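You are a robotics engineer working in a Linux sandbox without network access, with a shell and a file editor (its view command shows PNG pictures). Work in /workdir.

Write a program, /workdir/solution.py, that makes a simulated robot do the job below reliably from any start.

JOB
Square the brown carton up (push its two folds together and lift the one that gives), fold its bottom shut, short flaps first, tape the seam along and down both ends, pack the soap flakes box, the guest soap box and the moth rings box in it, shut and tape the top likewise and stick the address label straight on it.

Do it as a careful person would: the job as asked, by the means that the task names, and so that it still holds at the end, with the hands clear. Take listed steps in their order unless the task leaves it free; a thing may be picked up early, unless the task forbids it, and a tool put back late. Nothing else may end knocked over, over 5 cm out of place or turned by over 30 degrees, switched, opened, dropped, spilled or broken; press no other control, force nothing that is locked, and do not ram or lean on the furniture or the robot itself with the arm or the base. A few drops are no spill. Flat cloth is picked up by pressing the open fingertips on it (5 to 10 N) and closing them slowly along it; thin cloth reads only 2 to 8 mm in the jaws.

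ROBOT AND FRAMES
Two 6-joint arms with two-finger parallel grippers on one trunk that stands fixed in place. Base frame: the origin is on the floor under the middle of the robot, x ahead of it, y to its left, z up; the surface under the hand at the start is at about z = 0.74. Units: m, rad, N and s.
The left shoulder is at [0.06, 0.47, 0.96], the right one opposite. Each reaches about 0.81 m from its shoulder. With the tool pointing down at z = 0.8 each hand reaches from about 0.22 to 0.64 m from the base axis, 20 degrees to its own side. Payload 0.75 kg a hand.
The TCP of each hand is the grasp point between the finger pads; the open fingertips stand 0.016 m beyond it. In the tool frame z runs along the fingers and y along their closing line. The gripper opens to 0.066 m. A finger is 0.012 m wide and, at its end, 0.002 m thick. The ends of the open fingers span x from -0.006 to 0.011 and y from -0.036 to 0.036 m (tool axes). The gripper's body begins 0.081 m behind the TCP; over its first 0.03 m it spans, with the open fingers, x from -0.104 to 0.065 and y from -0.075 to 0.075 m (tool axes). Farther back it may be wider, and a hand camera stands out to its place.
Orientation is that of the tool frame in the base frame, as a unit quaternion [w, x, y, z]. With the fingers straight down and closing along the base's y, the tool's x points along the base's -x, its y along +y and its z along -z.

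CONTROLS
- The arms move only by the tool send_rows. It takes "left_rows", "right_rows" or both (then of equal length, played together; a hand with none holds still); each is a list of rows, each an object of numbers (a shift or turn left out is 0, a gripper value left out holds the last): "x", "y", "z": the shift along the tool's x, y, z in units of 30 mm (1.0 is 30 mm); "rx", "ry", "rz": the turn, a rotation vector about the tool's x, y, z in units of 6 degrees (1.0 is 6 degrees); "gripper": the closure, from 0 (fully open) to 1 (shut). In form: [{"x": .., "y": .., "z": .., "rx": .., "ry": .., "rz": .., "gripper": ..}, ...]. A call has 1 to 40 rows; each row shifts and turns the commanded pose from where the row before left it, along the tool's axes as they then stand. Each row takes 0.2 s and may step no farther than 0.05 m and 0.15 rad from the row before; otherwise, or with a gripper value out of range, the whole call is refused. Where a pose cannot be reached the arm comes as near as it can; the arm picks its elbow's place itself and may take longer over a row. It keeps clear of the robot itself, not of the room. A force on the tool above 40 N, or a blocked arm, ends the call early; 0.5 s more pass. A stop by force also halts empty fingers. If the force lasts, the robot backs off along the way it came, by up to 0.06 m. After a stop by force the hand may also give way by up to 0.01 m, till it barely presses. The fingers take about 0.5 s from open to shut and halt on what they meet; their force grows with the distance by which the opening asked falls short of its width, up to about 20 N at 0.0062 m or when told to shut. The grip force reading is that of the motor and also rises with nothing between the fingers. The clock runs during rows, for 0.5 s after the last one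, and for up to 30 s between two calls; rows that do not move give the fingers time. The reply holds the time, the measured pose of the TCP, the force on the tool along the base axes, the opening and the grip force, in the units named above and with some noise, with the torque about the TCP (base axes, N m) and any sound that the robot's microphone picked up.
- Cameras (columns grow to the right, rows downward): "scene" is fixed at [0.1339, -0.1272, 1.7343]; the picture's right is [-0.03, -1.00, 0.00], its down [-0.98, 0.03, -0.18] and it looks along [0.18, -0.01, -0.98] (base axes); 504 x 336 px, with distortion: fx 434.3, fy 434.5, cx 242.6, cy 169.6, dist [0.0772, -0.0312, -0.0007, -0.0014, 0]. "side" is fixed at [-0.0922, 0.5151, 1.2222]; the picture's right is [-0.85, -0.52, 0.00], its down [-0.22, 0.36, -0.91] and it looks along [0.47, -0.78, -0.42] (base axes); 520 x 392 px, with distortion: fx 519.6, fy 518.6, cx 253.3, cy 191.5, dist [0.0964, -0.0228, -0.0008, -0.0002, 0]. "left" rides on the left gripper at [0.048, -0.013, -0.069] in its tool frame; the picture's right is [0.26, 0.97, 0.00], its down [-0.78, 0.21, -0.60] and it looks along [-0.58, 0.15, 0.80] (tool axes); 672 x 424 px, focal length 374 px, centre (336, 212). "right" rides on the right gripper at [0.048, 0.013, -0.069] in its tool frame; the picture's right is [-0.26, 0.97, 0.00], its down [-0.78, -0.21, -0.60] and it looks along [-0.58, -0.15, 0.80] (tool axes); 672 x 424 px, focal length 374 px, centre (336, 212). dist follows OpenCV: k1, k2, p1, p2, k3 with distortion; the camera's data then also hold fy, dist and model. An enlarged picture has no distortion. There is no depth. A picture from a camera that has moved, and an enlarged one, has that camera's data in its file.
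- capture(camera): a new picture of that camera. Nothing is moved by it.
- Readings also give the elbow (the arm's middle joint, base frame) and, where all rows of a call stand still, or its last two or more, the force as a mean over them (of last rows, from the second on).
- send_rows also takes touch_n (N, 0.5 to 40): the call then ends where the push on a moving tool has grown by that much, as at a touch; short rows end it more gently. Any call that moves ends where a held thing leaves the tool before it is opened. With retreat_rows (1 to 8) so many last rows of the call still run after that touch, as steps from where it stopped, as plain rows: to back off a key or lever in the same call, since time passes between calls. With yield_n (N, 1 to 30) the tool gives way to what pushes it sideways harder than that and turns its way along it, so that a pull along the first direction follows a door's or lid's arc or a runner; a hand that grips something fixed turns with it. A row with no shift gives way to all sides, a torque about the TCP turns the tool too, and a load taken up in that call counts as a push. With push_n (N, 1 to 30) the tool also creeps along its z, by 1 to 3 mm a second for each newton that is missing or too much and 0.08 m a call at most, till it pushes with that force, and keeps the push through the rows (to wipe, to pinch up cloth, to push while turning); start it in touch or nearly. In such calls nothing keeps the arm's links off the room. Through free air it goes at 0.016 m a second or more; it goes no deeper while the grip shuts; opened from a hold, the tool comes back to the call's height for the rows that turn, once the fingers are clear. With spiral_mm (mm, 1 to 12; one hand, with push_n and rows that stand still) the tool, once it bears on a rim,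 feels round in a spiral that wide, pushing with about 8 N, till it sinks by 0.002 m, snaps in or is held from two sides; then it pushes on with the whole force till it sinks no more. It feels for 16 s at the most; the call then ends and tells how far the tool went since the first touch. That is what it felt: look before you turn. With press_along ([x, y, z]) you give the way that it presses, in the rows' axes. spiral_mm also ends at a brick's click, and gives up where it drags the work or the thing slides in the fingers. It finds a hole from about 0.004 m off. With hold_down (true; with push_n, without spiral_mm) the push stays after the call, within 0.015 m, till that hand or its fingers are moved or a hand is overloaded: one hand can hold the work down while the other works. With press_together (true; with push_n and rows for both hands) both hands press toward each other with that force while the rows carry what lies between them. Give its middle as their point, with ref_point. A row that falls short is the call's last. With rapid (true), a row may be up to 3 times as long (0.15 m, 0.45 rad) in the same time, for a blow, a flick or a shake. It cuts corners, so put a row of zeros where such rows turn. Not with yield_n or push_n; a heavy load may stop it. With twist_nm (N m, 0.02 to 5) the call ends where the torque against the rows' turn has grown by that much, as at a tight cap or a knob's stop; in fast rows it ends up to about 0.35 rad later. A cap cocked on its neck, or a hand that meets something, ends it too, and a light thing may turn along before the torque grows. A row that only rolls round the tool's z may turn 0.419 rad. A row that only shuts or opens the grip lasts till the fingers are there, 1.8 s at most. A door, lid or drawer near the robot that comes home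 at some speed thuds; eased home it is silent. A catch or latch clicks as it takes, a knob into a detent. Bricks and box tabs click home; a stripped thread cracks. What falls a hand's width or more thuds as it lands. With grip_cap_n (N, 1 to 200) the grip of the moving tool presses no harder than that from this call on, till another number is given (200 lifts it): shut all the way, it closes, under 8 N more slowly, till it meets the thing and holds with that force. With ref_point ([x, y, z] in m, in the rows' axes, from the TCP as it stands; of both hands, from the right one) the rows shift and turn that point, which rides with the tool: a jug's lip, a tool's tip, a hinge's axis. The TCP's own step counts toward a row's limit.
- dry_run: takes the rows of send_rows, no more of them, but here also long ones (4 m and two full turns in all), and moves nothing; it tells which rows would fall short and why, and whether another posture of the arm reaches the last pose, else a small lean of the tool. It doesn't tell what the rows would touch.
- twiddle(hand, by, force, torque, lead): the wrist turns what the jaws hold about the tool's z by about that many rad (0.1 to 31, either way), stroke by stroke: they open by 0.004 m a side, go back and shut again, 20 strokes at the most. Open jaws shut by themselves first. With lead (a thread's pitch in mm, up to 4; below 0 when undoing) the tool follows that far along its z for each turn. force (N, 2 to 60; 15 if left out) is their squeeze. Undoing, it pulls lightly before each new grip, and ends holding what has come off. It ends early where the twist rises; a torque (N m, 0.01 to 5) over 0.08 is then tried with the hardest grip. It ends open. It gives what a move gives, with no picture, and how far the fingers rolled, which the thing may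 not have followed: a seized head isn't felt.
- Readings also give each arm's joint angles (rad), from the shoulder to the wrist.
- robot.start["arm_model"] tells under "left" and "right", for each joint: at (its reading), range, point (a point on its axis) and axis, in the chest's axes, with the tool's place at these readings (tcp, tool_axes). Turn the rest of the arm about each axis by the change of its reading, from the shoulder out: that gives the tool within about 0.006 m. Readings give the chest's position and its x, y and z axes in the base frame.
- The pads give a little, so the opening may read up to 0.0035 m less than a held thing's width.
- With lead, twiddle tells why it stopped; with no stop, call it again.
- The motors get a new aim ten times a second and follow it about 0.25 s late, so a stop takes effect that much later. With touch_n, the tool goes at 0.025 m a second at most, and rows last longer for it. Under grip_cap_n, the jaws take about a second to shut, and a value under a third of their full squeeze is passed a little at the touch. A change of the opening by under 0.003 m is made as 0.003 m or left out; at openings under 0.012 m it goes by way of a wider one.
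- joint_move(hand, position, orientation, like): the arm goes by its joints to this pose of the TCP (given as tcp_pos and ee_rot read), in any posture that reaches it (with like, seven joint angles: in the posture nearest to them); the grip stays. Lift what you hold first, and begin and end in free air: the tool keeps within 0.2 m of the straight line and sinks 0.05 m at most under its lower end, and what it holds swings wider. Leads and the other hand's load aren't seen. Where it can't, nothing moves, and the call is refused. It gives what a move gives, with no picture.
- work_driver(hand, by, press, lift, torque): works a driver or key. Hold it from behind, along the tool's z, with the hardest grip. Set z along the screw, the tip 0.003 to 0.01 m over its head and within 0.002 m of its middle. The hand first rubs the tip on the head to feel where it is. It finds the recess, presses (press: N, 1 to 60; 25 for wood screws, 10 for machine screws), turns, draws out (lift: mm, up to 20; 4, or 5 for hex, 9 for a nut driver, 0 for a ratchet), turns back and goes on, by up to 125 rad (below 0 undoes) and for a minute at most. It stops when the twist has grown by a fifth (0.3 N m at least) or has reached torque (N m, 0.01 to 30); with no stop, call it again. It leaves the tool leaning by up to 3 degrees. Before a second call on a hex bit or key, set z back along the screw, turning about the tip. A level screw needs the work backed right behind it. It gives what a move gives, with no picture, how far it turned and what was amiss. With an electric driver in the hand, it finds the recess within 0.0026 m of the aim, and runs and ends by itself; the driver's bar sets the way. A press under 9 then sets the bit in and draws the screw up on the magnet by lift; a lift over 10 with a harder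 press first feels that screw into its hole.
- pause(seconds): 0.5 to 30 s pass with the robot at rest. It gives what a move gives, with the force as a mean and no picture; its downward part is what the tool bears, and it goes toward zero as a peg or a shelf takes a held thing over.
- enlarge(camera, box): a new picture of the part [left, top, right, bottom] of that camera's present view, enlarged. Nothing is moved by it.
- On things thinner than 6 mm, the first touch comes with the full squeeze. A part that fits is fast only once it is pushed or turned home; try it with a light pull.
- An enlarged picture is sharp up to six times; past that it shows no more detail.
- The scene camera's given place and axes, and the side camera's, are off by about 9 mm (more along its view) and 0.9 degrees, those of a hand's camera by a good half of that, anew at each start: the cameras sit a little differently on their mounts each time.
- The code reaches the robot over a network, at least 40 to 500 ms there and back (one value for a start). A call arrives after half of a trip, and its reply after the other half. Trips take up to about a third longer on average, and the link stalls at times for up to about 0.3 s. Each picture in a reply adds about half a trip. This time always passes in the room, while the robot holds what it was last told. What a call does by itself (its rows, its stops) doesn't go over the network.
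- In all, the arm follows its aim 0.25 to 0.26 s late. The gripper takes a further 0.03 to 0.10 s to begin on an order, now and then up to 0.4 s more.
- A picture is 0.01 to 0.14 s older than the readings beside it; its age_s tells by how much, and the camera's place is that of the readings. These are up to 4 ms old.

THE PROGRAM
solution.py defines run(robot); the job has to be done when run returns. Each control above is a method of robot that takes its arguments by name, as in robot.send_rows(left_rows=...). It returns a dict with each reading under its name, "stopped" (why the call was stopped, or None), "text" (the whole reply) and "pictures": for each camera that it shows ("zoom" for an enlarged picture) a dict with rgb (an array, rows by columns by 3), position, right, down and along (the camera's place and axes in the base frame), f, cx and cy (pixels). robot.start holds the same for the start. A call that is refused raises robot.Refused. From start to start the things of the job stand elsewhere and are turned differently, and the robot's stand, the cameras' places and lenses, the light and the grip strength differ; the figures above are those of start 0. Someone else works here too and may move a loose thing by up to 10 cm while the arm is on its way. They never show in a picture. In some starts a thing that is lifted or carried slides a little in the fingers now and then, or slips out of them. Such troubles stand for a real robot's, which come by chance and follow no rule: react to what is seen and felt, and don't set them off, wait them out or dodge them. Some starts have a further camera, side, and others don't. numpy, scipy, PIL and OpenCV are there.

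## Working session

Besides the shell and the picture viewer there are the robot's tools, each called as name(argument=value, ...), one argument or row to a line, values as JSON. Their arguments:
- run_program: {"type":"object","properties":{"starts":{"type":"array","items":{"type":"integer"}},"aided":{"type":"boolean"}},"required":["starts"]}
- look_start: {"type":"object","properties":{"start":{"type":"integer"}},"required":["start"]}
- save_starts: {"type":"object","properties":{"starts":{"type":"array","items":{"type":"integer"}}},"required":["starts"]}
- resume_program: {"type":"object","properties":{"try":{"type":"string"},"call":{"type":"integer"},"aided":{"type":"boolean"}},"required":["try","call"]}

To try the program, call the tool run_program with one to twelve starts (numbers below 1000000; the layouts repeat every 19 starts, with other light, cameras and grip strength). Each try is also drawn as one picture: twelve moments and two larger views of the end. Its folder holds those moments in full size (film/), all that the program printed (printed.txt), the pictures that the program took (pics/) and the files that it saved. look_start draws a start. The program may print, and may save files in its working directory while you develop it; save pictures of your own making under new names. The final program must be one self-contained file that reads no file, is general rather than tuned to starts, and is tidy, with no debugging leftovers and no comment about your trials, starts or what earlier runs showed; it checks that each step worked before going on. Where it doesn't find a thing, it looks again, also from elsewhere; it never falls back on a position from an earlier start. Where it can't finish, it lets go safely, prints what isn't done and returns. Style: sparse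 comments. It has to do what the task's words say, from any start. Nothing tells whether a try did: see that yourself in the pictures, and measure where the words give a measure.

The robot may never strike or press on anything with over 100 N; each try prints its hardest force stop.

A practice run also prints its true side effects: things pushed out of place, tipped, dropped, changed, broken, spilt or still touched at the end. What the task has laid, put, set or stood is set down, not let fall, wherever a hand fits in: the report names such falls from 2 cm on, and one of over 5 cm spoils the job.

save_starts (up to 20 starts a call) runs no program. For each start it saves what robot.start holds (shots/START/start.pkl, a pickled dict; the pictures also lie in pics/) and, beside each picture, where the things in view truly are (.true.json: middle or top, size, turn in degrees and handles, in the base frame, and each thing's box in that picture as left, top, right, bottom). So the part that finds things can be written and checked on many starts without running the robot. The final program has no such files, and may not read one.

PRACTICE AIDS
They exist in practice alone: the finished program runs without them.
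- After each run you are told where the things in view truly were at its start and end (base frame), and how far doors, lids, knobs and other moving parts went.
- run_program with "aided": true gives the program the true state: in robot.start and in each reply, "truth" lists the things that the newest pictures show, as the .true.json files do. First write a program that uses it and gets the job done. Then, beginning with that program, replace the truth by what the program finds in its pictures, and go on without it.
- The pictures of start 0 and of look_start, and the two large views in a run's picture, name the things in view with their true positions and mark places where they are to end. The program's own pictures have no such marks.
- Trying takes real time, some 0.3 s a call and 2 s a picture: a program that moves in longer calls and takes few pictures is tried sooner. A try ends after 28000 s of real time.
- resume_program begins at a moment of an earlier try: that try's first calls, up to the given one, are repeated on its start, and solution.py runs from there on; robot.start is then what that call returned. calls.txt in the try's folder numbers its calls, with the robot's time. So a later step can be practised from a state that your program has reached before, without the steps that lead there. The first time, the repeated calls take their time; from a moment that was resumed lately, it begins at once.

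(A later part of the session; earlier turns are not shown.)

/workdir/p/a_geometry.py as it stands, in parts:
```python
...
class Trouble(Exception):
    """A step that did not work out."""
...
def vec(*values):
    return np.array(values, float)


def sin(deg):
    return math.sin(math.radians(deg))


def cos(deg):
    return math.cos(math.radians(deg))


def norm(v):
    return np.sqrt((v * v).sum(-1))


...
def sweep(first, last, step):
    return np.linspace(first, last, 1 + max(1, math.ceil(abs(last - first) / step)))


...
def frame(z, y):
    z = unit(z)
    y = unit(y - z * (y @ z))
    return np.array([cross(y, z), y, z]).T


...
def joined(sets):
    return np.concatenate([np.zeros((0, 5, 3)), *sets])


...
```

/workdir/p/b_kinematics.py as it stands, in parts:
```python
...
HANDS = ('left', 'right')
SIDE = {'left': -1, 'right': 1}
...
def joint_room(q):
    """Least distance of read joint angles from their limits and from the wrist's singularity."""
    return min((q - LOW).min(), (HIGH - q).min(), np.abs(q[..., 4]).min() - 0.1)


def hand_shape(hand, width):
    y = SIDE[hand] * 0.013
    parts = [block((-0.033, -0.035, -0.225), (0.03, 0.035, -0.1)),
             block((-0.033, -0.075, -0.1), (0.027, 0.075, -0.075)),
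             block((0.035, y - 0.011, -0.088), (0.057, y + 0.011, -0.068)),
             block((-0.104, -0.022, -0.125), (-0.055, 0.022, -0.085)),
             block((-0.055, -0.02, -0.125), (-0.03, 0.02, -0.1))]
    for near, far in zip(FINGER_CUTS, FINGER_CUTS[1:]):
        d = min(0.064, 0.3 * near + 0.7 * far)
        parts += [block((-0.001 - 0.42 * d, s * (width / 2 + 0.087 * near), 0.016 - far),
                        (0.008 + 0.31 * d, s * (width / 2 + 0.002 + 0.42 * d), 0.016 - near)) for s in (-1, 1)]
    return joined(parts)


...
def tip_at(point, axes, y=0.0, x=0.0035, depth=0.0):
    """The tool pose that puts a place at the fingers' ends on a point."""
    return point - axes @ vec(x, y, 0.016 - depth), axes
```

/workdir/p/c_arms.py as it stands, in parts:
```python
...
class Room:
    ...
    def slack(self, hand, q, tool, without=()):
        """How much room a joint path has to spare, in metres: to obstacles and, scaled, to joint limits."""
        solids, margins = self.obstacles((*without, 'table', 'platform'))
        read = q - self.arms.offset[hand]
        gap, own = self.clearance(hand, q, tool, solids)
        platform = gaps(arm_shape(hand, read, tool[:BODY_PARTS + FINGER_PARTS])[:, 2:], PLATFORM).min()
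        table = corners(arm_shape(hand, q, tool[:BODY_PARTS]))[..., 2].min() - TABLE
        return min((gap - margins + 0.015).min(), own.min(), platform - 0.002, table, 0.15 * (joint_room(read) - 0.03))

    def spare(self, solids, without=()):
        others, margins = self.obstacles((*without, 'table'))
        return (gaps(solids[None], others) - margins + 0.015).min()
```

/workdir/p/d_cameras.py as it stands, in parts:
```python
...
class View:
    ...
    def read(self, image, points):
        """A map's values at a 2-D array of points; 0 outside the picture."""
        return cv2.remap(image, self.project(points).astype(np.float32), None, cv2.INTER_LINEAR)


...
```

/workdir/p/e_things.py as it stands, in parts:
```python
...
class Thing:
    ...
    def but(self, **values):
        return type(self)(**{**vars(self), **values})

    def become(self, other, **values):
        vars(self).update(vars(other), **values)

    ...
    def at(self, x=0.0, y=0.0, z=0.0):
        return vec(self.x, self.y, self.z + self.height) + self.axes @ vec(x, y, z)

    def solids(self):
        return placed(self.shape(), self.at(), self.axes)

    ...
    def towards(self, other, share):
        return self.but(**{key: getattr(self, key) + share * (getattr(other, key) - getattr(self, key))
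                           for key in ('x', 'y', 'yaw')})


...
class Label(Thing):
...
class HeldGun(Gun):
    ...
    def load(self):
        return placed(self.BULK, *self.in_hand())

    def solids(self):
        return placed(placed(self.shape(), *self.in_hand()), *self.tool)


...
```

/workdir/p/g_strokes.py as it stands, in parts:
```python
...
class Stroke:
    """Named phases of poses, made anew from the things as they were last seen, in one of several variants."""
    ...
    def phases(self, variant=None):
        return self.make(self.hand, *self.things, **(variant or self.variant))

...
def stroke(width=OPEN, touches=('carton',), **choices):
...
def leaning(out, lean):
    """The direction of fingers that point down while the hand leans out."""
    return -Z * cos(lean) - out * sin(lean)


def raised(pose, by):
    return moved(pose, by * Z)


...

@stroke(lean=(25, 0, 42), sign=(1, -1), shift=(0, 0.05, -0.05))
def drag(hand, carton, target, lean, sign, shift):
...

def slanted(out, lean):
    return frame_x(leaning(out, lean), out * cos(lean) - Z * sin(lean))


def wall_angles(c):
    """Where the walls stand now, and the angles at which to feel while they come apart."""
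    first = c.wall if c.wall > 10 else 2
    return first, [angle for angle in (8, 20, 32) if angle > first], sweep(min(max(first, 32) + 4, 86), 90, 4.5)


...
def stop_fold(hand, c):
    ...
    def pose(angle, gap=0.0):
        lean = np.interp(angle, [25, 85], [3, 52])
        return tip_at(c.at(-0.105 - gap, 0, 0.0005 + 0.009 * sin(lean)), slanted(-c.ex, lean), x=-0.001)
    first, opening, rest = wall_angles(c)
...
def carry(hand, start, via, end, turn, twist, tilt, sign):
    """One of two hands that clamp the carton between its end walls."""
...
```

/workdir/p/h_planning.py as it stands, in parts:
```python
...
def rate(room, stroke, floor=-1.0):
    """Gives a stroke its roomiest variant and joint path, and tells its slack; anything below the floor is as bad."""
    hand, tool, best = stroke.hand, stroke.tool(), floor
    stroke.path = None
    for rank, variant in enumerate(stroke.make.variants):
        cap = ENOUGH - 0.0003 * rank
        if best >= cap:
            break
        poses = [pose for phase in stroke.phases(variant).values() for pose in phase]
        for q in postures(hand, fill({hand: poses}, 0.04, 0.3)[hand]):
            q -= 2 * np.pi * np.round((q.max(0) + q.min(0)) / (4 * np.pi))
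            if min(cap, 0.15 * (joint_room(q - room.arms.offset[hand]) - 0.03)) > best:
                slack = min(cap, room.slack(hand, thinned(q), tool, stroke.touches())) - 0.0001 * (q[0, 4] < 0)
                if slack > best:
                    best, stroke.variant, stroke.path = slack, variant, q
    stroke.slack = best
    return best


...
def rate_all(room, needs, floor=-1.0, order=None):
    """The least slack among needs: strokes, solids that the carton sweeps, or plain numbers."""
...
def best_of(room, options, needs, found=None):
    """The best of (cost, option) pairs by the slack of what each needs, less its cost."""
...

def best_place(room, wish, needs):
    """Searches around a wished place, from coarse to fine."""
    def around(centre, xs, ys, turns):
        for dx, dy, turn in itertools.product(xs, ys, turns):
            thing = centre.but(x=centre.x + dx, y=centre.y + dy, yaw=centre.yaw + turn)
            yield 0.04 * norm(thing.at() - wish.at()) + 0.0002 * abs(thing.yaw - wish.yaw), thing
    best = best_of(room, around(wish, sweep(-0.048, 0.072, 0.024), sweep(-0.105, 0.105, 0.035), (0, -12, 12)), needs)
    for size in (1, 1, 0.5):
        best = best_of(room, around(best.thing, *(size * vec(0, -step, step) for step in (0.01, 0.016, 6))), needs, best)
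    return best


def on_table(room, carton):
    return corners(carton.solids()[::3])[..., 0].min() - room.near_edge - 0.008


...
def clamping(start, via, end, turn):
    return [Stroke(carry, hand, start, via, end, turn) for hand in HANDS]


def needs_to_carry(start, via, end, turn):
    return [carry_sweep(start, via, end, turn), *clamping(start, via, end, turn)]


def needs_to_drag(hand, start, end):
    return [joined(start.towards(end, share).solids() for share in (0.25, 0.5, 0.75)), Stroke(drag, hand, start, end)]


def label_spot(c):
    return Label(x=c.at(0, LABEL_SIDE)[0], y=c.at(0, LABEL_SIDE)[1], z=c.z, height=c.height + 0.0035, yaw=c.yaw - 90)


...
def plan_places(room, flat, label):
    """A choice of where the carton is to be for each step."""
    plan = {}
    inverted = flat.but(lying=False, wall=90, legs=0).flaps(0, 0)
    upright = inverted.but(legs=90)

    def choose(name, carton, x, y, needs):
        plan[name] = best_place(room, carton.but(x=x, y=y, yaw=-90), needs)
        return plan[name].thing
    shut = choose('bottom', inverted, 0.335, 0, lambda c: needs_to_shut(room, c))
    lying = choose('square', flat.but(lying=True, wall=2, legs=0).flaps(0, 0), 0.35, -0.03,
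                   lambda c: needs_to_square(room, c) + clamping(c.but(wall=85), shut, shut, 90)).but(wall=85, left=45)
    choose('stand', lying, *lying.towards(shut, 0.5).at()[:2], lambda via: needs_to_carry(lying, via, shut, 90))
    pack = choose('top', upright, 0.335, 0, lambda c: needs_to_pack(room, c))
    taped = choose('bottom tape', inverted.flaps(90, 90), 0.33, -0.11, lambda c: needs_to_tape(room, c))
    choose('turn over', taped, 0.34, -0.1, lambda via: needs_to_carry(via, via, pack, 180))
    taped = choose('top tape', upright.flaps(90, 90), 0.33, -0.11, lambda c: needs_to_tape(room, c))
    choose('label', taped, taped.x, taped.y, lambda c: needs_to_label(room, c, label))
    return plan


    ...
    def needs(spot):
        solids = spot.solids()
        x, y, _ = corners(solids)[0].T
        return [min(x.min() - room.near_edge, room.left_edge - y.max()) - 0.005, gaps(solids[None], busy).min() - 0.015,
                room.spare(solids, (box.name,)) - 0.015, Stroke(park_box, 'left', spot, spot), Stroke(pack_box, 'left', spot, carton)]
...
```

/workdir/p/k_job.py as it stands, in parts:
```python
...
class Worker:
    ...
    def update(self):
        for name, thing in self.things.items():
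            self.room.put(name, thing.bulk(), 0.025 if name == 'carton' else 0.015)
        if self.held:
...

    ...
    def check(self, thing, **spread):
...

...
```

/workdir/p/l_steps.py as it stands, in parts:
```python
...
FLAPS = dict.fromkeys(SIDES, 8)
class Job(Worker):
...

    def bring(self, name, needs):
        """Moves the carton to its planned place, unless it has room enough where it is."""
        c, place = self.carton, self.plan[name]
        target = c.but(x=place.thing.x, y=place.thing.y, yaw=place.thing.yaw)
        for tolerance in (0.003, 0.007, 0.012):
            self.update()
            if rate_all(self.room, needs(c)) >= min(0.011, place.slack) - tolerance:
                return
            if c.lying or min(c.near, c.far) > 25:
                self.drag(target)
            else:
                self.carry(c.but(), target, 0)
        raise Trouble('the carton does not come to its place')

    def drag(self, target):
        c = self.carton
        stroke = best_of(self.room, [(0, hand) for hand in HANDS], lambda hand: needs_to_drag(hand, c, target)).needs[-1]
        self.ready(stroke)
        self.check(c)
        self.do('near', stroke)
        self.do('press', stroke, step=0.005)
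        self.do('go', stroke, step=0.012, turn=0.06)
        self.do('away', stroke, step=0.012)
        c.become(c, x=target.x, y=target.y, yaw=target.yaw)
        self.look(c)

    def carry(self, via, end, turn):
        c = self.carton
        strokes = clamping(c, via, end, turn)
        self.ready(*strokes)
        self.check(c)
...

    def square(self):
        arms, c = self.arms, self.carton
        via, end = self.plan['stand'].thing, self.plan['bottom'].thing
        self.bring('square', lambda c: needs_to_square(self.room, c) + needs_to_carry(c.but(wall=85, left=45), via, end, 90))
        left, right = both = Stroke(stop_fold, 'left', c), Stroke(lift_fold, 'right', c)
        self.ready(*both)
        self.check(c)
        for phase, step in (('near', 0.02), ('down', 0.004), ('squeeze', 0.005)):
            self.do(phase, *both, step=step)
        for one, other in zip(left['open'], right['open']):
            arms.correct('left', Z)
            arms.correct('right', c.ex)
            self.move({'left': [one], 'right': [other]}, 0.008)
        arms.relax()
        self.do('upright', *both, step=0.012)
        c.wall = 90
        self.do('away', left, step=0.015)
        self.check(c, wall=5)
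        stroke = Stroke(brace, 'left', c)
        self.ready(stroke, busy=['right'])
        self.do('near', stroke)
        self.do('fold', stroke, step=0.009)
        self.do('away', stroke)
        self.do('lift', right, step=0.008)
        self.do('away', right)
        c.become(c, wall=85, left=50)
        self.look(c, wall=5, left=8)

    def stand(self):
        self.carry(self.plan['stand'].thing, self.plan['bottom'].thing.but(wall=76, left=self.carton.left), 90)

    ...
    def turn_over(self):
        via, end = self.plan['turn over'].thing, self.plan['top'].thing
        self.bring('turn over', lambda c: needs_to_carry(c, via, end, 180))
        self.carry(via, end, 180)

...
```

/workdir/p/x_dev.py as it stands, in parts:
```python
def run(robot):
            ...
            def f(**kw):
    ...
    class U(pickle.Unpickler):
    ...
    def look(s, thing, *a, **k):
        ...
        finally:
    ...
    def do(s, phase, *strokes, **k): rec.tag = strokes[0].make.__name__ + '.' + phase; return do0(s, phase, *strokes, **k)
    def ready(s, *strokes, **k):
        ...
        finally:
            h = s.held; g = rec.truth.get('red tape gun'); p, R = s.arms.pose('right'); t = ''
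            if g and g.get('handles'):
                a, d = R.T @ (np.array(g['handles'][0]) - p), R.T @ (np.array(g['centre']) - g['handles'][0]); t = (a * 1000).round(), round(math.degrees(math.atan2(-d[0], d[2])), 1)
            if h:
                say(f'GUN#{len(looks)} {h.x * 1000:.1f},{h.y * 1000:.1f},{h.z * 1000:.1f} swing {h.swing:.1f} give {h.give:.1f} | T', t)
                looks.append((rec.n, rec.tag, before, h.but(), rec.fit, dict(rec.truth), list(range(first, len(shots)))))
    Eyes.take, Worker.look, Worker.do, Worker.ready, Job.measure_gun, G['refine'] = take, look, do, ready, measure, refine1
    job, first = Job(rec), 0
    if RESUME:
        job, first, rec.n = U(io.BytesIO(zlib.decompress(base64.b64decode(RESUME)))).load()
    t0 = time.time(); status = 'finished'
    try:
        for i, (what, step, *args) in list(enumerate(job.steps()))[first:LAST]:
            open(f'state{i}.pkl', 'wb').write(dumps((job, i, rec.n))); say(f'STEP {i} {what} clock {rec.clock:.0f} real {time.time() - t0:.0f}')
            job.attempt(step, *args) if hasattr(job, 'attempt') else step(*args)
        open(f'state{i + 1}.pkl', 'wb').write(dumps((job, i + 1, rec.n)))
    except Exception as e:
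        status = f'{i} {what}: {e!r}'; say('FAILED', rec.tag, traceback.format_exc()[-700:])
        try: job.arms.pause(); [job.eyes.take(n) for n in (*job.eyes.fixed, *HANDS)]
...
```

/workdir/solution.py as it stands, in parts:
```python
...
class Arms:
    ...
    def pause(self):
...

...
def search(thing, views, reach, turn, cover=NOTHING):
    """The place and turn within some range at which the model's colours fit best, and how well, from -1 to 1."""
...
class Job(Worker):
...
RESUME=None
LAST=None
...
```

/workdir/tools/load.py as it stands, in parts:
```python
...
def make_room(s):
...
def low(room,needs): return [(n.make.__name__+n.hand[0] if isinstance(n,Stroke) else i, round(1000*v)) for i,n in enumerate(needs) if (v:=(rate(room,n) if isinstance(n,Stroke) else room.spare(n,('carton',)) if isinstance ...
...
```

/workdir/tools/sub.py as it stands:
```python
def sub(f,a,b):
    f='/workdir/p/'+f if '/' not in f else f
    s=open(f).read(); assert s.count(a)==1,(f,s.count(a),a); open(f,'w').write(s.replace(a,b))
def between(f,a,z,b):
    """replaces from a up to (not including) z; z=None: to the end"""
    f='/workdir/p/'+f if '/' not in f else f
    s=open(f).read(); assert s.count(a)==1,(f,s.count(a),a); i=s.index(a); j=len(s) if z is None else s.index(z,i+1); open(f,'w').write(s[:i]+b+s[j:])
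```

```bash
cd /workdir; python - <<'EOF'
exec(open('/workdir/tools/sub.py').read())
sub('b_kinematics.py','''def hand_shape(''','''def spare_reach(q):
    """What the arm has left, in metres, before it is stretched or a joint is at a limit."""
    stretch = math.sqrt(0.1836 + 0.18356 * math.cos(q[..., 2].min() - 0.197))
    return min(0.606 - stretch, 0.15 * (joint_room(q) - 0.03))


def hand_shape(''')
sub('c_arms.py','0.15 * (joint_room(read) - 0.03))','spare_reach(read))')
H='h_planning.py'
sub(H,'0.15 * (joint_room(q - room.arms.offset[hand]) - 0.03))','spare_reach(q - room.arms.offset[hand]))')
G='g_strokes.py'
between(G,'@stroke(lean=(25, 0, 42), sign','def slanted','''@stroke(lean=(25, 0, 42), sign=(1, -1))
def drag(hand, carton, target, lean, sign):
    """Both open fingertips press on the middle of the flat or folded carton and take it along."""
    along, depth = (0.075, 0.005) if carton.lying else (0, -0.001)

    def pose(c):
        axes = frame(leaning(SIDE[hand] * c.ex, lean), sign * c.ey)
        return tip_at(c.at(along, 0, depth + 0.0045 * sin(lean)), axes)
    first, last, clear = pose(carton), pose(target), 0.016 if carton.lying else 0.055
    return dict(start=[raised(first, clear + 0.045)], near=[raised(first, clear)], press=[first],
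                go=[pose(carton.towards(target, share)) for share in sweep(0, 1, 0.25)],
                away=[raised(last, clear + 0.045)])


''')
sub(G,'def wall_angles(c):','''@stroke(lean=(25, 12, 35))
def slide(hand, carton, target, lean):
    """One of two hands that take the flat carton between them by its folds."""
    def pose(c, gap, up=0.0):
        fold = (-0.108 - gap, 0, 0.001 + up) if hand == 'left' else (0.258 + gap, 0, 0.004 + up)
        return tip_at(c.at(*fold) + 0.009 * sin(lean) * Z, slanted(SIDE[hand] * c.ex, lean), x=-0.001)
    return dict(start=[pose(carton, 0.014, 0.06)], near=[pose(carton, 0.012, 0.014)], down=[pose(carton, 0.01)],
                clamp=[pose(carton, -0.003)], go=[pose(carton.towards(target, share), -0.003) for share in sweep(0, 1, 0.25)],
                free=[pose(target, 0.012)], away=[pose(target, 0.014, 0.06)])


def wall_angles(c):''')
sub(G,'0, 0.0005 + 0.009 * sin(lean))','0, -0.001 + 0.009 * sin(lean))')
between(H,'def needs_to_drag','def label_spot','''def needs_to_shift(make, hands, start, end):
    """For one of the ways to move the carton without turning it over."""
    if make is carry:
        return needs_to_carry(start, start, end, 0)
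    return [joined(start.towards(end, share).solids() for share in (0.33, 0.67, 1)), *(Stroke(make, hand, start, end) for hand in hands)]


''')
between(H,'def best_place','def on_table','''def best_place(room, wish, needs, turning=1):
    """Searches around a wished place, from coarse to fine."""
    def around(centre, xs, ys, turns):
        for dx, dy, turn in itertools.product(xs, ys, np.unique(turning * turns)):
            thing = centre.but(x=centre.x + dx, y=centre.y + dy, yaw=centre.yaw + turn)
            yield 0.04 * norm(thing.at() - wish.at()) + 0.0002 * abs(thing.yaw - wish.yaw), thing
    best = best_of(room, around(wish, sweep(-0.048, 0.072, 0.024), sweep(-0.105, 0.105, 0.035), vec(0, -12, 12)), needs)
    for size in (1, 1, 0.5):
        best = best_of(room, around(best.thing, *(size * vec(0, -step, step) for step in (0.01, 0.016, 6))), needs, best)
    return best


''')
sub(H,"choose('bottom', inverted, 0.335, 0,","choose('bottom', inverted.but(wall=84, left=44), 0.335, -0.02,")
sub(H,"choose('top', upright, 0.335, 0,","choose('top', upright, 0.335, -0.02,")
L='l_steps.py'
between(L,'    def bring(self','    def square(self','''    def bring(self, name, needs):
        """Moves the carton to its planned place, unless it has room enough where it is."""
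        c, room, place = self.carton, self.room, self.plan[name]
        for enough in (0.009, 0.007, 0.004, 0, -0.004):
            self.update()
            if rate_all(room, needs(c)) >= min(enough, place.slack - 0.004):
                return
            target = c.but(x=place.thing.x, y=place.thing.y, yaw=place.thing.yaw)
            if c.lying:
                way = needs_to_shift(slide, HANDS, c, target)
                if rate_all(room, way) < min(enough, 0.002):
                    way = best_place(room, target.but(yaw=c.yaw), lambda via: needs_to_shift(slide, HANDS, via, target)
                                     + needs_to_shift(drag, ['right' if c.y < 0 else 'left'], c, via), 0).needs[-1:]
            else:
                ways = [(0, (carry, HANDS))] + [(0.006, (drag, [hand])) for hand in HANDS if min(c.near, c.far) > 25]
                way = best_of(room, ways, lambda way: needs_to_shift(*way, c, target)).needs
            self.shift([need for need in way if isinstance(need, Stroke)])
        raise Trouble('the carton does not come to its place')

    def shift(self, strokes, end=None):
        """Carries out strokes that take the carton somewhere."""
        c, steps = self.carton, dict(near=0.022, down=0.004, press=0.004, clamp=0.005, lift=0.008, go=0.016, lower=0.004, free=0.008)
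        self.ready(*strokes)
        self.check(c)
        for phase in list(strokes[0].phases())[1:]:
            self.do(phase, *strokes, step=steps.get(phase, 0.02), turn=0.105)
        c.become([thing for thing in strokes[0].things if isinstance(thing, Carton)][-1])
        self.look(c, wall=3, **FLAPS)

''')
sub(L,"def shift(self, strokes, end=None):","def shift(self, strokes):")
sub(L,"self.carry(self.plan['stand'].thing, self.plan['bottom'].thing.but(wall=76, left=self.carton.left), 90)","self.shift(clamping(self.carton, self.plan['stand'].thing, self.plan['bottom'].thing, 90))")
sub(L,"self.carry(via, end, 180)","self.shift(clamping(self.carton, via, end, 180))")
sub(L,"c.become(c, wall=85, left=50)","c.become(c, wall=84, left=44)")
EOF
cat > /tmp/t1.py <<'EOF'
exec(open('/workdir/tools/load.py').read())
for s in map(int,sys.argv[1:]):
    room,T=make_room(s); t=time.time(); f=T['label feeder']
    plan=plan_places(room,T['carton'],Label(x=f.x,y=f.y,z=f.z,yaw=f.yaw))
    print(s,round(time.time()-t),'s',*(f'{k} {c.x:.2f},{c.y:.2f},{c.yaw:.0f}:{sl*1000:.0f}{[x for x in low(room,needs) if x[1]<8] or ""} |' for k,(c,sl,needs,_) in plan.items() if sl<0.009 or k in('top','bottom')))
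EOF
(OMP_NUM_THREADS=1 timeout 570 python /tmp/t1.py 6 0 3 1 2 4 > /tmp/o1 2>&1 &  OMP_NUM_THREADS=1 timeout 570 python /tmp/t1.py 5 8 9 7 10 11 > /tmp/o2 2>&1; wait); cat /tmp/o1 /tmp/o2 | cut -c1-330
```

```text
6 3 s bottom 0.34,-0.02,-90:15 | top 0.33,-0.01,-90:8 |
0 3 s bottom 0.31,-0.02,-90:15 | top 0.32,-0.01,-90:10 |
3 16 s bottom 0.34,-0.02,-90:15 | top 0.33,-0.02,-90:9 | turn over 0.35,-0.10,-90:8 |
1 1 s bottom 0.36,-0.06,-90:15 | top 0.34,-0.01,-90:12 |
2 1 s bottom 0.34,-0.02,-90:15 | top 0.33,-0.01,-90:12 |
4 1 s bottom 0.34,-0.02,-90:15 | top 0.34,-0.01,-90:11 |
5 2 s bottom 0.34,-0.02,-90:14 | top 0.33,-0.02,-90:10 |
8 2 s bottom 0.34,-0.02,-90:14 | top 0.34,-0.01,-90:9 |
9 4 s bottom 0.34,-0.02,-90:15 | top 0.33,-0.02,-90:8 |
7 2 s bottom 0.34,-0.02,-90:15 | top 0.33,-0.02,-90:8 |
10 2 s bottom 0.34,-0.02,-90:15 | top 0.33,-0.02,-90:9 |
11 1 s bottom 0.36,-0.06,-90:15 | top 0.35,-0.00,-90:9 |
```

```bash
cd /workdir; python - <<'EOF'
exec(open('/workdir/tools/sub.py').read())
sub('x_dev.py','''    job, first = Job(rec), 0
    if RESUME:
        job, first, rec.n = U(io.BytesIO(zlib.decompress(base64.b64decode(RESUME)))).load()
''','''    if RESUME and robot.start.get('clock') != 0:
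        r = robot.pause(seconds=0.5); far = lambda j: sum(np.abs(np.subtract(j[0].arms.last[h + '_joint angles'], r[h + '_joint angles'])).sum() for h in HANDS)
        job, first, rec.n = min((U(io.BytesIO(zlib.decompress(base64.b64decode(b)))).load() for b in RESUME), key=far); rec.n += 1
    else:
        job, first = Job(rec), 0
''')
EOF
cat > tools/build.py <<'EOF'
"""build.py final | dev [LAST] [RUN:STEP ...]"""
import sys,glob,base64,zlib,re
a=sys.argv[1:]; src=''.join(open(f).read() for f in sorted(glob.glob('/workdir/p/[a-l]_*.py')))
if a[0]=='final': src+=open('/workdir/p/m_run.py').read()
else:
    R=[]; last=[x for x in a[1:] if ':' not in x]
    for run,step in (x.split(':') for x in a[1:] if ':' in x):
        d=f'/workdir/runs/{run}'; R.append(base64.b64encode(zlib.compress(open(f'{d}/state{step}.pkl','rb').read())).decode())
        print('try',run,'call',re.search(rf'^(\d+) STEP {step} .*',open(d+'/log.txt').read(),re.M).group(0))
    src+=f'RESUME={R!r}\nLAST={last[0] if last else None}\n'+open('/workdir/p/x_dev.py').read()
compile(src,'solution.py','exec'); open('/workdir/solution.py','w').write(src); print(len(src.split('\n')),'lines')
EOF
(OMP_NUM_THREADS=1 timeout 570 python tools/dryrun.py 1 0 2 3 4 5 > /tmp/o1 2>&1 &  OMP_NUM_THREADS=1 timeout 570 python tools/dryrun.py 7 6 8 9 10 11 > /tmp/o2 2>&1; wait); cat /tmp/o1 /tmp/o2 | sed "s/'span_shorts.span.*'tape_left.away': [0-9]*//" | cut -c1-330;  python tools/build.py dev
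```

```text
1 clock 914 calls 366 cpu 7 hand gaps {}
0 clock 927 calls 379 cpu 9 hand gaps {}
2 clock 914 calls 366 cpu 16 hand gaps {}
3 clock 935 calls 382 cpu 33 hand gaps {}
4 clock 897 calls 361 cpu 13 hand gaps {}
5 TROUBLE square the carton up the carton does not come to its place {'ph': 'after drag.away'}
5 clock 123 calls 68 cpu 4 hand gaps {}
7 clock 932 calls 374 cpu 20 hand gaps {}
6 clock 913 calls 377 cpu 10 hand gaps {}
8 clock 913 calls 366 cpu 29 hand gaps {}
9 clock 934 calls 378 cpu 8 hand gaps {}
10 clock 934 calls 375 cpu 14 hand gaps {}
11 clock 927 calls 378 cpu 7 hand gaps {}
2242 lines
```

```bash
cd /workdir; python - <<'EOF'
exec(open('/workdir/tools/sub.py').read())
H='h_planning.py'
sub(H,"def needs_to_shift(make,","def needs_to_shift(room, make,")
sub(H,"    return [joined(start.towards(end, share).solids() for share in (0.33, 0.67, 1)), *(","""    way = joined(start.towards(end, share).solids() for share in (0.33, 0.67))
    return [end.solids(), room.spare(way, ('carton', 'platform')), *(""")
s=open('p/l_steps.py').read().replace('needs_to_shift(','needs_to_shift(room, '); open('p/l_steps.py','w').write(s)
EOF
OMP_NUM_THREADS=1 timeout 570 python tools/dryrun.py 5 2>&1 | sed "s/'span_shorts.span.*'tape_left.away': [0-9]*//" | cut -c1-330;  python tools/build.py dev
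```

```text
5 TROUBLE square the carton up the carton does not come to its place {'ph': 'after drag.away'}
5 clock 122 calls 68 cpu 4 hand gaps {}
2243 lines
```

run_program(
  starts=[1,6,0,9],
  aided=true,
)

```text
start 1: the program ran to its end; ended at 162 s after 103 calls; force stops 0; side effects: none; picture: runs/074_start1/film.png
truly, at the start (base frame, m): brown carton middle [0.424, -0.168, 0.742], turned -107.0 degrees; soap flakes box middle [0.466, 0.095, 0.77], turned -91.0 degrees; brown carton inside top [0.384, -0.156, 0.818], turned -107.0 degrees; guest soap box middle [0.436, 0.196, 0.76], turned -29.0 degrees; moth rings box middle [0.283, 0.086, 0.771], turned -85.0 degrees; address label middle [0.601, 0.123, 0.815], turned -106.0 degrees; brown carton front bottom flap middle [0.342, -0.143, 0.742], turned to 0.0 degrees (shut 90.0, open 0.0); brown carton left wall middle [0.433, -0.139, 0.748], turned to 2.0 degrees (shut 90.0, open 0.0); brown carton left bottom flap middle [0.354, -0.115, 0.748], turned to 0.0 degrees (shut 90.0, open 0.0); brown carton back wall middle [0.381, -0.312, 0.751], turned to 178.0 degrees (shut 90.0, open 0.0); brown carton back bottom flap middle [0.298, -0.287, 0.751], turned to 0.0 degrees (shut 90.0, open 0.0); brown carton right wall middle [0.372, -0.341, 0.744], turned to 2.0 degrees (shut 90.0, open 0.0); brown carton right bottom flap middle [0.293, -0.317, 0.744], turned to -0.0 degrees (shut 90.0, open 0.0); brown carton left top flap middle [0.512, -0.163, 0.748], turned to 0.0 degrees (shut 90.0, open 0.0); brown carton front top flap middle [0.507, -0.193, 0.742], turned to 0.0 degrees (shut 90.0, open 0.0); brown carton back top flap middle [0.464, -0.337, 0.751], turned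 to 0.0 degrees (shut 90.0, open 0.0)
truly, at the end (base frame, m): soap flakes box middle [0.406, 0.084, 0.77], turned -91.0 degrees; brown carton inside top [0.384, -0.156, 0.818], turned -107.0 degrees; guest soap box middle [0.436, 0.196, 0.76], turned -29.0 degrees; moth rings box middle [0.283, 0.086, 0.771], turned -85.0 degrees; address label middle [0.601, 0.123, 0.815], turned -106.0 degrees; label feeder middle [0.626, 0.116, 0.777], turned -106.0 degrees; brown carton left wall middle [0.433, -0.139, 0.748], turned to 2.0 degrees (shut 90.0, open 0.0); brown carton left bottom flap middle [0.354, -0.115, 0.748], turned to 0.0 degrees (shut 90.0, open 0.0); brown carton left top flap middle [0.512, -0.163, 0.748], turned to 0.0 degrees (shut 90.0, open 0.0); brown carton front bottom flap middle [0.342, -0.143, 0.742], turned to 0.0 degrees (shut 90.0, open 0.0); brown carton front top flap middle [0.507, -0.193, 0.742], turned to 0.0 degrees (shut 90.0, open 0.0); carton leaflet middle [0.69, -0.188, 0.873], turned -88.0 degrees; brown carton back wall middle [0.381, -0.312, 0.751], turned to 178.0 degrees (shut 90.0, open 0.0); brown carton back bottom flap middle [0.298, -0.287, 0.751], turned to 0.0 degrees (shut 90.0, open 0.0); brown carton back top flap middle [0.464, -0.337, 0.751], turned to 0.0 degrees (shut 90.0, open 0.0)
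truly, parts that move: brown carton front bottom flap turns from 90 (shut) to 0 (open) degrees: 0 at the start, 0 to 0 on the way, 0 at the end; brown carton left wall turns from 90 (shut) to 0 (open) degrees: 2 at the start, 2 to 2 on the way, 2 at the end; brown carton left bottom flap turns from 90 (shut) to 0 (open) degrees: 0 at the start, 0 to 0 on the way, 0 at the end; brown carton back wall turns from 90 (shut) to 0 (open) degrees: 178 at the start, 178 to 178 on the way, 178 at the end; brown carton back bottom flap turns from 90 (shut) to 0 (open) degrees: 0 at the start, 0 to 0 on the way, 0 at the end; brown carton right wall turns from 90 (shut) to 0 (open) degrees: 2 at the start, 2 to 2 on the way, 2 at the end; brown carton right bottom flap turns from 90 (shut) to 0 (open) degrees: -0 at the start, -0 to -0 on the way, -0 at the end; brown carton left top flap turns from 90 (shut) to 0 (open) degrees: 0 at the start, 0 to 0 on the way, 0 at the end
1 stand the boxes aside: Trouble('the soap flakes box has moved') | call 103 real 142

start 6: the program ran to its end; ended at 533 s after 309 calls; force stops 0; side effects: none; picture: runs/074_start6/film.png
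truly, at the start (base frame, m): brown carton middle [0.375, -0.055, 0.742], turned -94.0 degrees; soap flakes box middle [0.381, 0.119, 0.77], turned -148.0 degrees; brown carton inside top [0.333, -0.052, 0.818], turned -94.0 degrees; guest soap box middle [0.365, 0.24, 0.76], turned 172.0 degrees; moth rings box middle [0.243, 0.165, 0.771], turned -102.0 degrees; address label middle [0.513, 0.165, 0.815], turned -86.0 degrees; brown carton left wall middle [0.377, -0.025, 0.748], turned to 2.0 degrees (shut 90.0, open 0.0); brown carton left bottom flap middle [0.295, -0.02, 0.748], turned to 0.0 degrees (shut 90.0, open 0.0); brown carton front bottom flap middle [0.289, -0.05, 0.742], turned to 0.0 degrees (shut 90.0, open 0.0); brown carton back wall middle [0.366, -0.205, 0.751], turned to 178.0 degrees (shut 90.0, open 0.0); brown carton left top flap middle [0.46, -0.031, 0.748], turned to 0.0 degrees (shut 90.0, open 0.0); brown carton back bottom flap middle [0.279, -0.199, 0.751], turned to 0.0 degrees (shut 90.0, open 0.0); brown carton front top flap middle [0.462, -0.061, 0.742], turned to 0.0 degrees (shut 90.0, open 0.0); brown carton right wall middle [0.364, -0.235, 0.744], turned to 2.0 degrees (shut 90.0, open 0.0); brown carton back top flap middle [0.452, -0.211, 0.751], turned to 0.0 degrees (shut 90.0, open 0.0); brown carton right bottom flap middle [0.281, -0.229, 0.744], turned to -0.0 degrees (shut 90.0, open 0.0)
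truly, at the end (base frame, m): brown carton middle [0.286, -0.143, 0.864], turned -91.0 degrees; soap flakes box middle [0.405, 0.42, 0.77], turned -90.0 degrees; brown carton inside top [0.363, -0.145, 0.906], turned -91.0 degrees; moth rings box middle [0.286, 0.42, 0.771], turned -44.0 degrees; address label middle [0.513, 0.165, 0.815], turned -86.0 degrees; brown carton left bottom flap middle [0.364, -0.077, 0.91], turned to 87.5 degrees (shut 90.0, open 0.0); brown carton left wall middle [0.365, -0.039, 0.864], turned to 89.4 degrees (shut 90.0, open 0.0); red tape gun middle [0.376, -0.464, 0.769], turned 2.0 degrees; brown carton front bottom flap middle [0.316, -0.144, 0.936], turned to 51.5 degrees (shut 90.0, open 0.0); brown carton back bottom flap middle [0.414, -0.147, 0.941], turned to 41.7 degrees (shut 90.0, open 0.0); brown carton left top flap middle [0.365, -0.039, 0.782], turned to -0.0 degrees (shut 90.0, open 0.0); brown carton back wall middle [0.44, -0.148, 0.864], turned to 90.6 degrees (shut 90.0, open 0.0); brown carton right bottom flap middle [0.362, -0.214, 0.91], turned to 86.7 degrees (shut 90.0, open 0.0); brown carton front top flap middle [0.286, -0.143, 0.778], turned to 0.0 degrees (shut 90.0, open 0.0); brown carton back top flap middle [0.439, -0.148, 0.778], turned to 0.8 degrees (shut 90.0, open 0.0); brown carton right wall middle [0.361, -0.252, 0.864], turned to 89.4 degrees (shut 90.0, open 0.0)
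truly, parts that move: brown carton left wall turns from 90 (shut) to 0 (open) degrees: 2 at the start, 2 to 90.6 on the way, 89.4 at the end; brown carton left bottom flap turns from 90 (shut) to 0 (open) degrees: 0 at the start, 0 to 91.4 on the way, 87.5 at the end; brown carton front bottom flap turns from 90 (shut) to 0 (open) degrees: 0 at the start, -3.1 to 90.3 on the way, 51.5 at the end; brown carton back wall turns from 90 (shut) to 0 (open) degrees: 178 at the start, 89.4 to 178 on the way, 90.6 at the end; brown carton left top flap turns from 90 (shut) to 0 (open) degrees: 0 at the start, 0 to 0 on the way, -0 at the end; brown carton back bottom flap turns from 90 (shut) to 0 (open) degrees: 0 at the start, -4.9 to 87 on the way, 41.7 at the end; brown carton front top flap turns from 90 (shut) to 0 (open) degrees: 0 at the start, -2.3 to 2.1 on the way, 0 at the end; brown carton right wall turns from 90 (shut) to 0 (open) degrees: 2 at the start, 2 to 90.6 on the way, 89.4 at the end
5 take the tape gun for the bottom: Trouble('the tape gun has moved') | call 309 real 538

start 0: the program ran to its end; ended at 1483 s after 723 calls; force stops 0; side effects: none; picture: runs/074_start0/film.png
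truly, at the start (base frame, m): brown carton middle [0.344, -0.189, 0.742], turned -103.0 degrees; soap flakes box middle [0.309, 0.015, 0.77], turned 15.0 degrees; brown carton inside top [0.303, -0.18, 0.818], turned -103.0 degrees; guest soap box middle [0.327, 0.127, 0.76], turned -74.0 degrees; moth rings box middle [0.227, 0.054, 0.771], turned -115.0 degrees; address label middle [0.468, 0.078, 0.815], turned -112.0 degrees; label feeder middle [0.492, 0.068, 0.777], turned -112.0 degrees; brown carton back wall middle [0.31, -0.335, 0.751], turned to 178.0 degrees (shut 90.0, open 0.0); brown carton back top flap middle [0.394, -0.355, 0.751], turned to 0.0 degrees (shut 90.0, open 0.0); brown carton back bottom flap middle [0.226, -0.316, 0.751], turned to 0.0 degrees (shut 90.0, open 0.0); brown carton left bottom flap middle [0.271, -0.141, 0.748], turned to 0.0 degrees (shut 90.0, open 0.0); brown carton front top flap middle [0.428, -0.209, 0.742], turned to 0.0 degrees (shut 90.0, open 0.0); brown carton left wall middle [0.351, -0.16, 0.748], turned to 2.0 degrees (shut 90.0, open 0.0); brown carton left top flap middle [0.432, -0.179, 0.748], turned to 0.0 degrees (shut 90.0, open 0.0); brown carton front bottom flap middle [0.26, -0.17, 0.742], turned to 0.0 degrees (shut 90.0, open 0.0); carton leaflet middle [0.615, -0.26, 0.873], turned -97.0 degrees
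truly, at the end (base frame, m): brown carton middle [0.424, -0.111, 0.79], turned -93.0 degrees; soap flakes box middle [0.356, -0.148, 0.777], turned -93.0 degrees; brown carton inside top [0.347, -0.107, 0.748], turned -93.0 degrees; guest soap box middle [0.32, -0.071, 0.767], turned -93.0 degrees; moth rings box middle [0.39, -0.076, 0.778], turned 177.0 degrees; address label middle [0.317, -0.101, 0.84], turned 177.0 degrees
truly, parts that move: brown carton back wall turns from 90 (shut) to 0 (open) degrees: 178 at the start, 86.6 to 178 on the way, 90.4 at the end; brown carton back top flap turns from 90 (shut) to 0 (open) degrees: 0 at the start, -44.5 to 90.5 on the way, 90.3 at the end; brown carton back bottom flap turns from 90 (shut) to 0 (open) degrees: 0 at the start, -1.4 to 90.3 on the way, 90 at the end; brown carton left bottom flap turns from 90 (shut) to 0 (open) degrees: 0 at the start, 0 to 93.4 on the way, 89.7 at the end; brown carton front top flap turns from 90 (shut) to 0 (open) degrees: 0 at the start, -47.7 to 90.3 on the way, 90.2 at the end; brown carton left wall turns from 90 (shut) to 0 (open) degrees: 2 at the start, 2 to 93.4 on the way, 89.6 at the end; brown carton left top flap turns from 90 (shut) to 0 (open) degrees: 0 at the start, -55.1 to 92.9 on the way, 89.9 at the end; brown carton front bottom flap turns from 90 (shut) to 0 (open) degrees: 0 at the start, -2.9 to 90.4 on the way, 90 at the end
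finished | call 723 real 1909

start 9: the program ran to its end; ended at 669 s after 402 calls; force stops 0; side effects: parcel front bottom is still touched; parcel gun is still touched; picture: runs/074_start9/film.png
truly, at the start (base frame, m): brown carton middle [0.349, -0.131, 0.742], turned -93.0 degrees; soap flakes box middle [0.337, 0.082, 0.77], turned -97.0 degrees; brown carton inside top [0.307, -0.128, 0.818], turned -93.0 degrees; guest soap box middle [0.336, 0.19, 0.76], turned -134.0 degrees; moth rings box middle [0.225, 0.115, 0.771], turned -115.0 degrees; address label middle [0.486, 0.107, 0.815], turned -75.0 degrees; brown carton back wall middle [0.34, -0.28, 0.751], turned to 178.0 degrees (shut 90.0, open 0.0); brown carton back top flap middle [0.426, -0.286, 0.751], turned to 0.0 degrees (shut 90.0, open 0.0); carton leaflet middle [0.592, -0.22, 0.873], turned -85.0 degrees; brown carton right wall middle [0.338, -0.311, 0.744], turned to 2.0 degrees (shut 90.0, open 0.0); brown carton left wall middle [0.351, -0.101, 0.748], turned to 2.0 degrees (shut 90.0, open 0.0); brown carton back bottom flap middle [0.254, -0.275, 0.751], turned to 0.0 degrees (shut 90.0, open 0.0); brown carton right top flap middle [0.42, -0.315, 0.744], turned to -0.0 degrees (shut 90.0, open 0.0); brown carton front top flap middle [0.435, -0.136, 0.742], turned to 0.0 degrees (shut 90.0, open 0.0); brown carton left top flap middle [0.433, -0.106, 0.748], turned to 0.0 degrees (shut 90.0, open 0.0); brown carton right bottom flap middle [0.256, -0.306, 0.744], turned to -0.0 degrees (shut 90.0, open 0.0)
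truly, at the end (base frame, m): brown carton middle [0.283, -0.129, 0.864], turned -94.0 degrees; soap flakes box middle [0.258, 0.35, 0.77], turned 1.0 degrees; brown carton inside top [0.36, -0.134, 0.906], turned -94.0 degrees; guest soap box middle [0.352, 0.425, 0.76], turned -89.0 degrees; moth rings box middle [0.447, 0.302, 0.771], turned -90.0 degrees; address label middle [0.486, 0.107, 0.815], turned -75.0 degrees; brown carton front bottom flap middle [0.321, -0.131, 0.912], turned to 90.3 degrees (shut 90.0, open 0.0); brown carton left bottom flap middle [0.363, -0.068, 0.908], turned to 90.0 degrees (shut 90.0, open 0.0); brown carton back bottom flap middle [0.406, -0.142, 0.935], turned to 52.3 degrees (shut 90.0, open 0.0); brown carton left wall middle [0.367, -0.03, 0.864], turned to 88.1 degrees (shut 90.0, open 0.0); brown carton right bottom flap middle [0.356, -0.205, 0.908], turned to 90.0 degrees (shut 90.0, open 0.0); red tape gun middle [0.336, -0.397, 1.099], turned 114.0 degrees; brown carton back wall middle [0.436, -0.144, 0.864], turned to 91.9 degrees (shut 90.0, open 0.0); brown carton front top flap middle [0.284, -0.129, 0.778], turned to 1.0 degrees (shut 90.0, open 0.0); brown carton right wall middle [0.352, -0.243, 0.864], turned to 88.1 degrees (shut 90.0, open 0.0); brown carton left top flap middle [0.368, -0.03, 0.782], turned to -0.0 degrees (shut 90.0, open 0.0)
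truly, parts that move: brown carton back wall turns from 90 (shut) to 0 (open) degrees: 178 at the start, 86.8 to 178 on the way, 91.9 at the end; brown carton back top flap turns from 90 (shut) to 0 (open) degrees: 0 at the start, -2.9 to 5.4 on the way, 2 at the end; brown carton right wall turns from 90 (shut) to 0 (open) degrees: 2 at the start, 2 to 93.2 on the way, 88.1 at the end; brown carton left wall turns from 90 (shut) to 0 (open) degrees: 2 at the start, 2 to 93.2 on the way, 88.1 at the end; brown carton back bottom flap turns from 90 (shut) to 0 (open) degrees: 0 at the start, -5 to 90.3 on the way, 52.3 at the end; brown carton right top flap turns from 90 (shut) to 0 (open) degrees: -0 at the start, -0 to -0 on the way, 0 at the end; brown carton front top flap turns from 90 (shut) to 0 (open) degrees: 0 at the start, -0.6 to 3.9 on the way, 1 at the end; brown carton left top flap turns from 90 (shut) to 0 (open) degrees: 0 at the start, 0 to 0 on the way, -0 at the end
7 tape the bottom from the left: Trouble('no room for the right hand to work') | call 402 real 774
```

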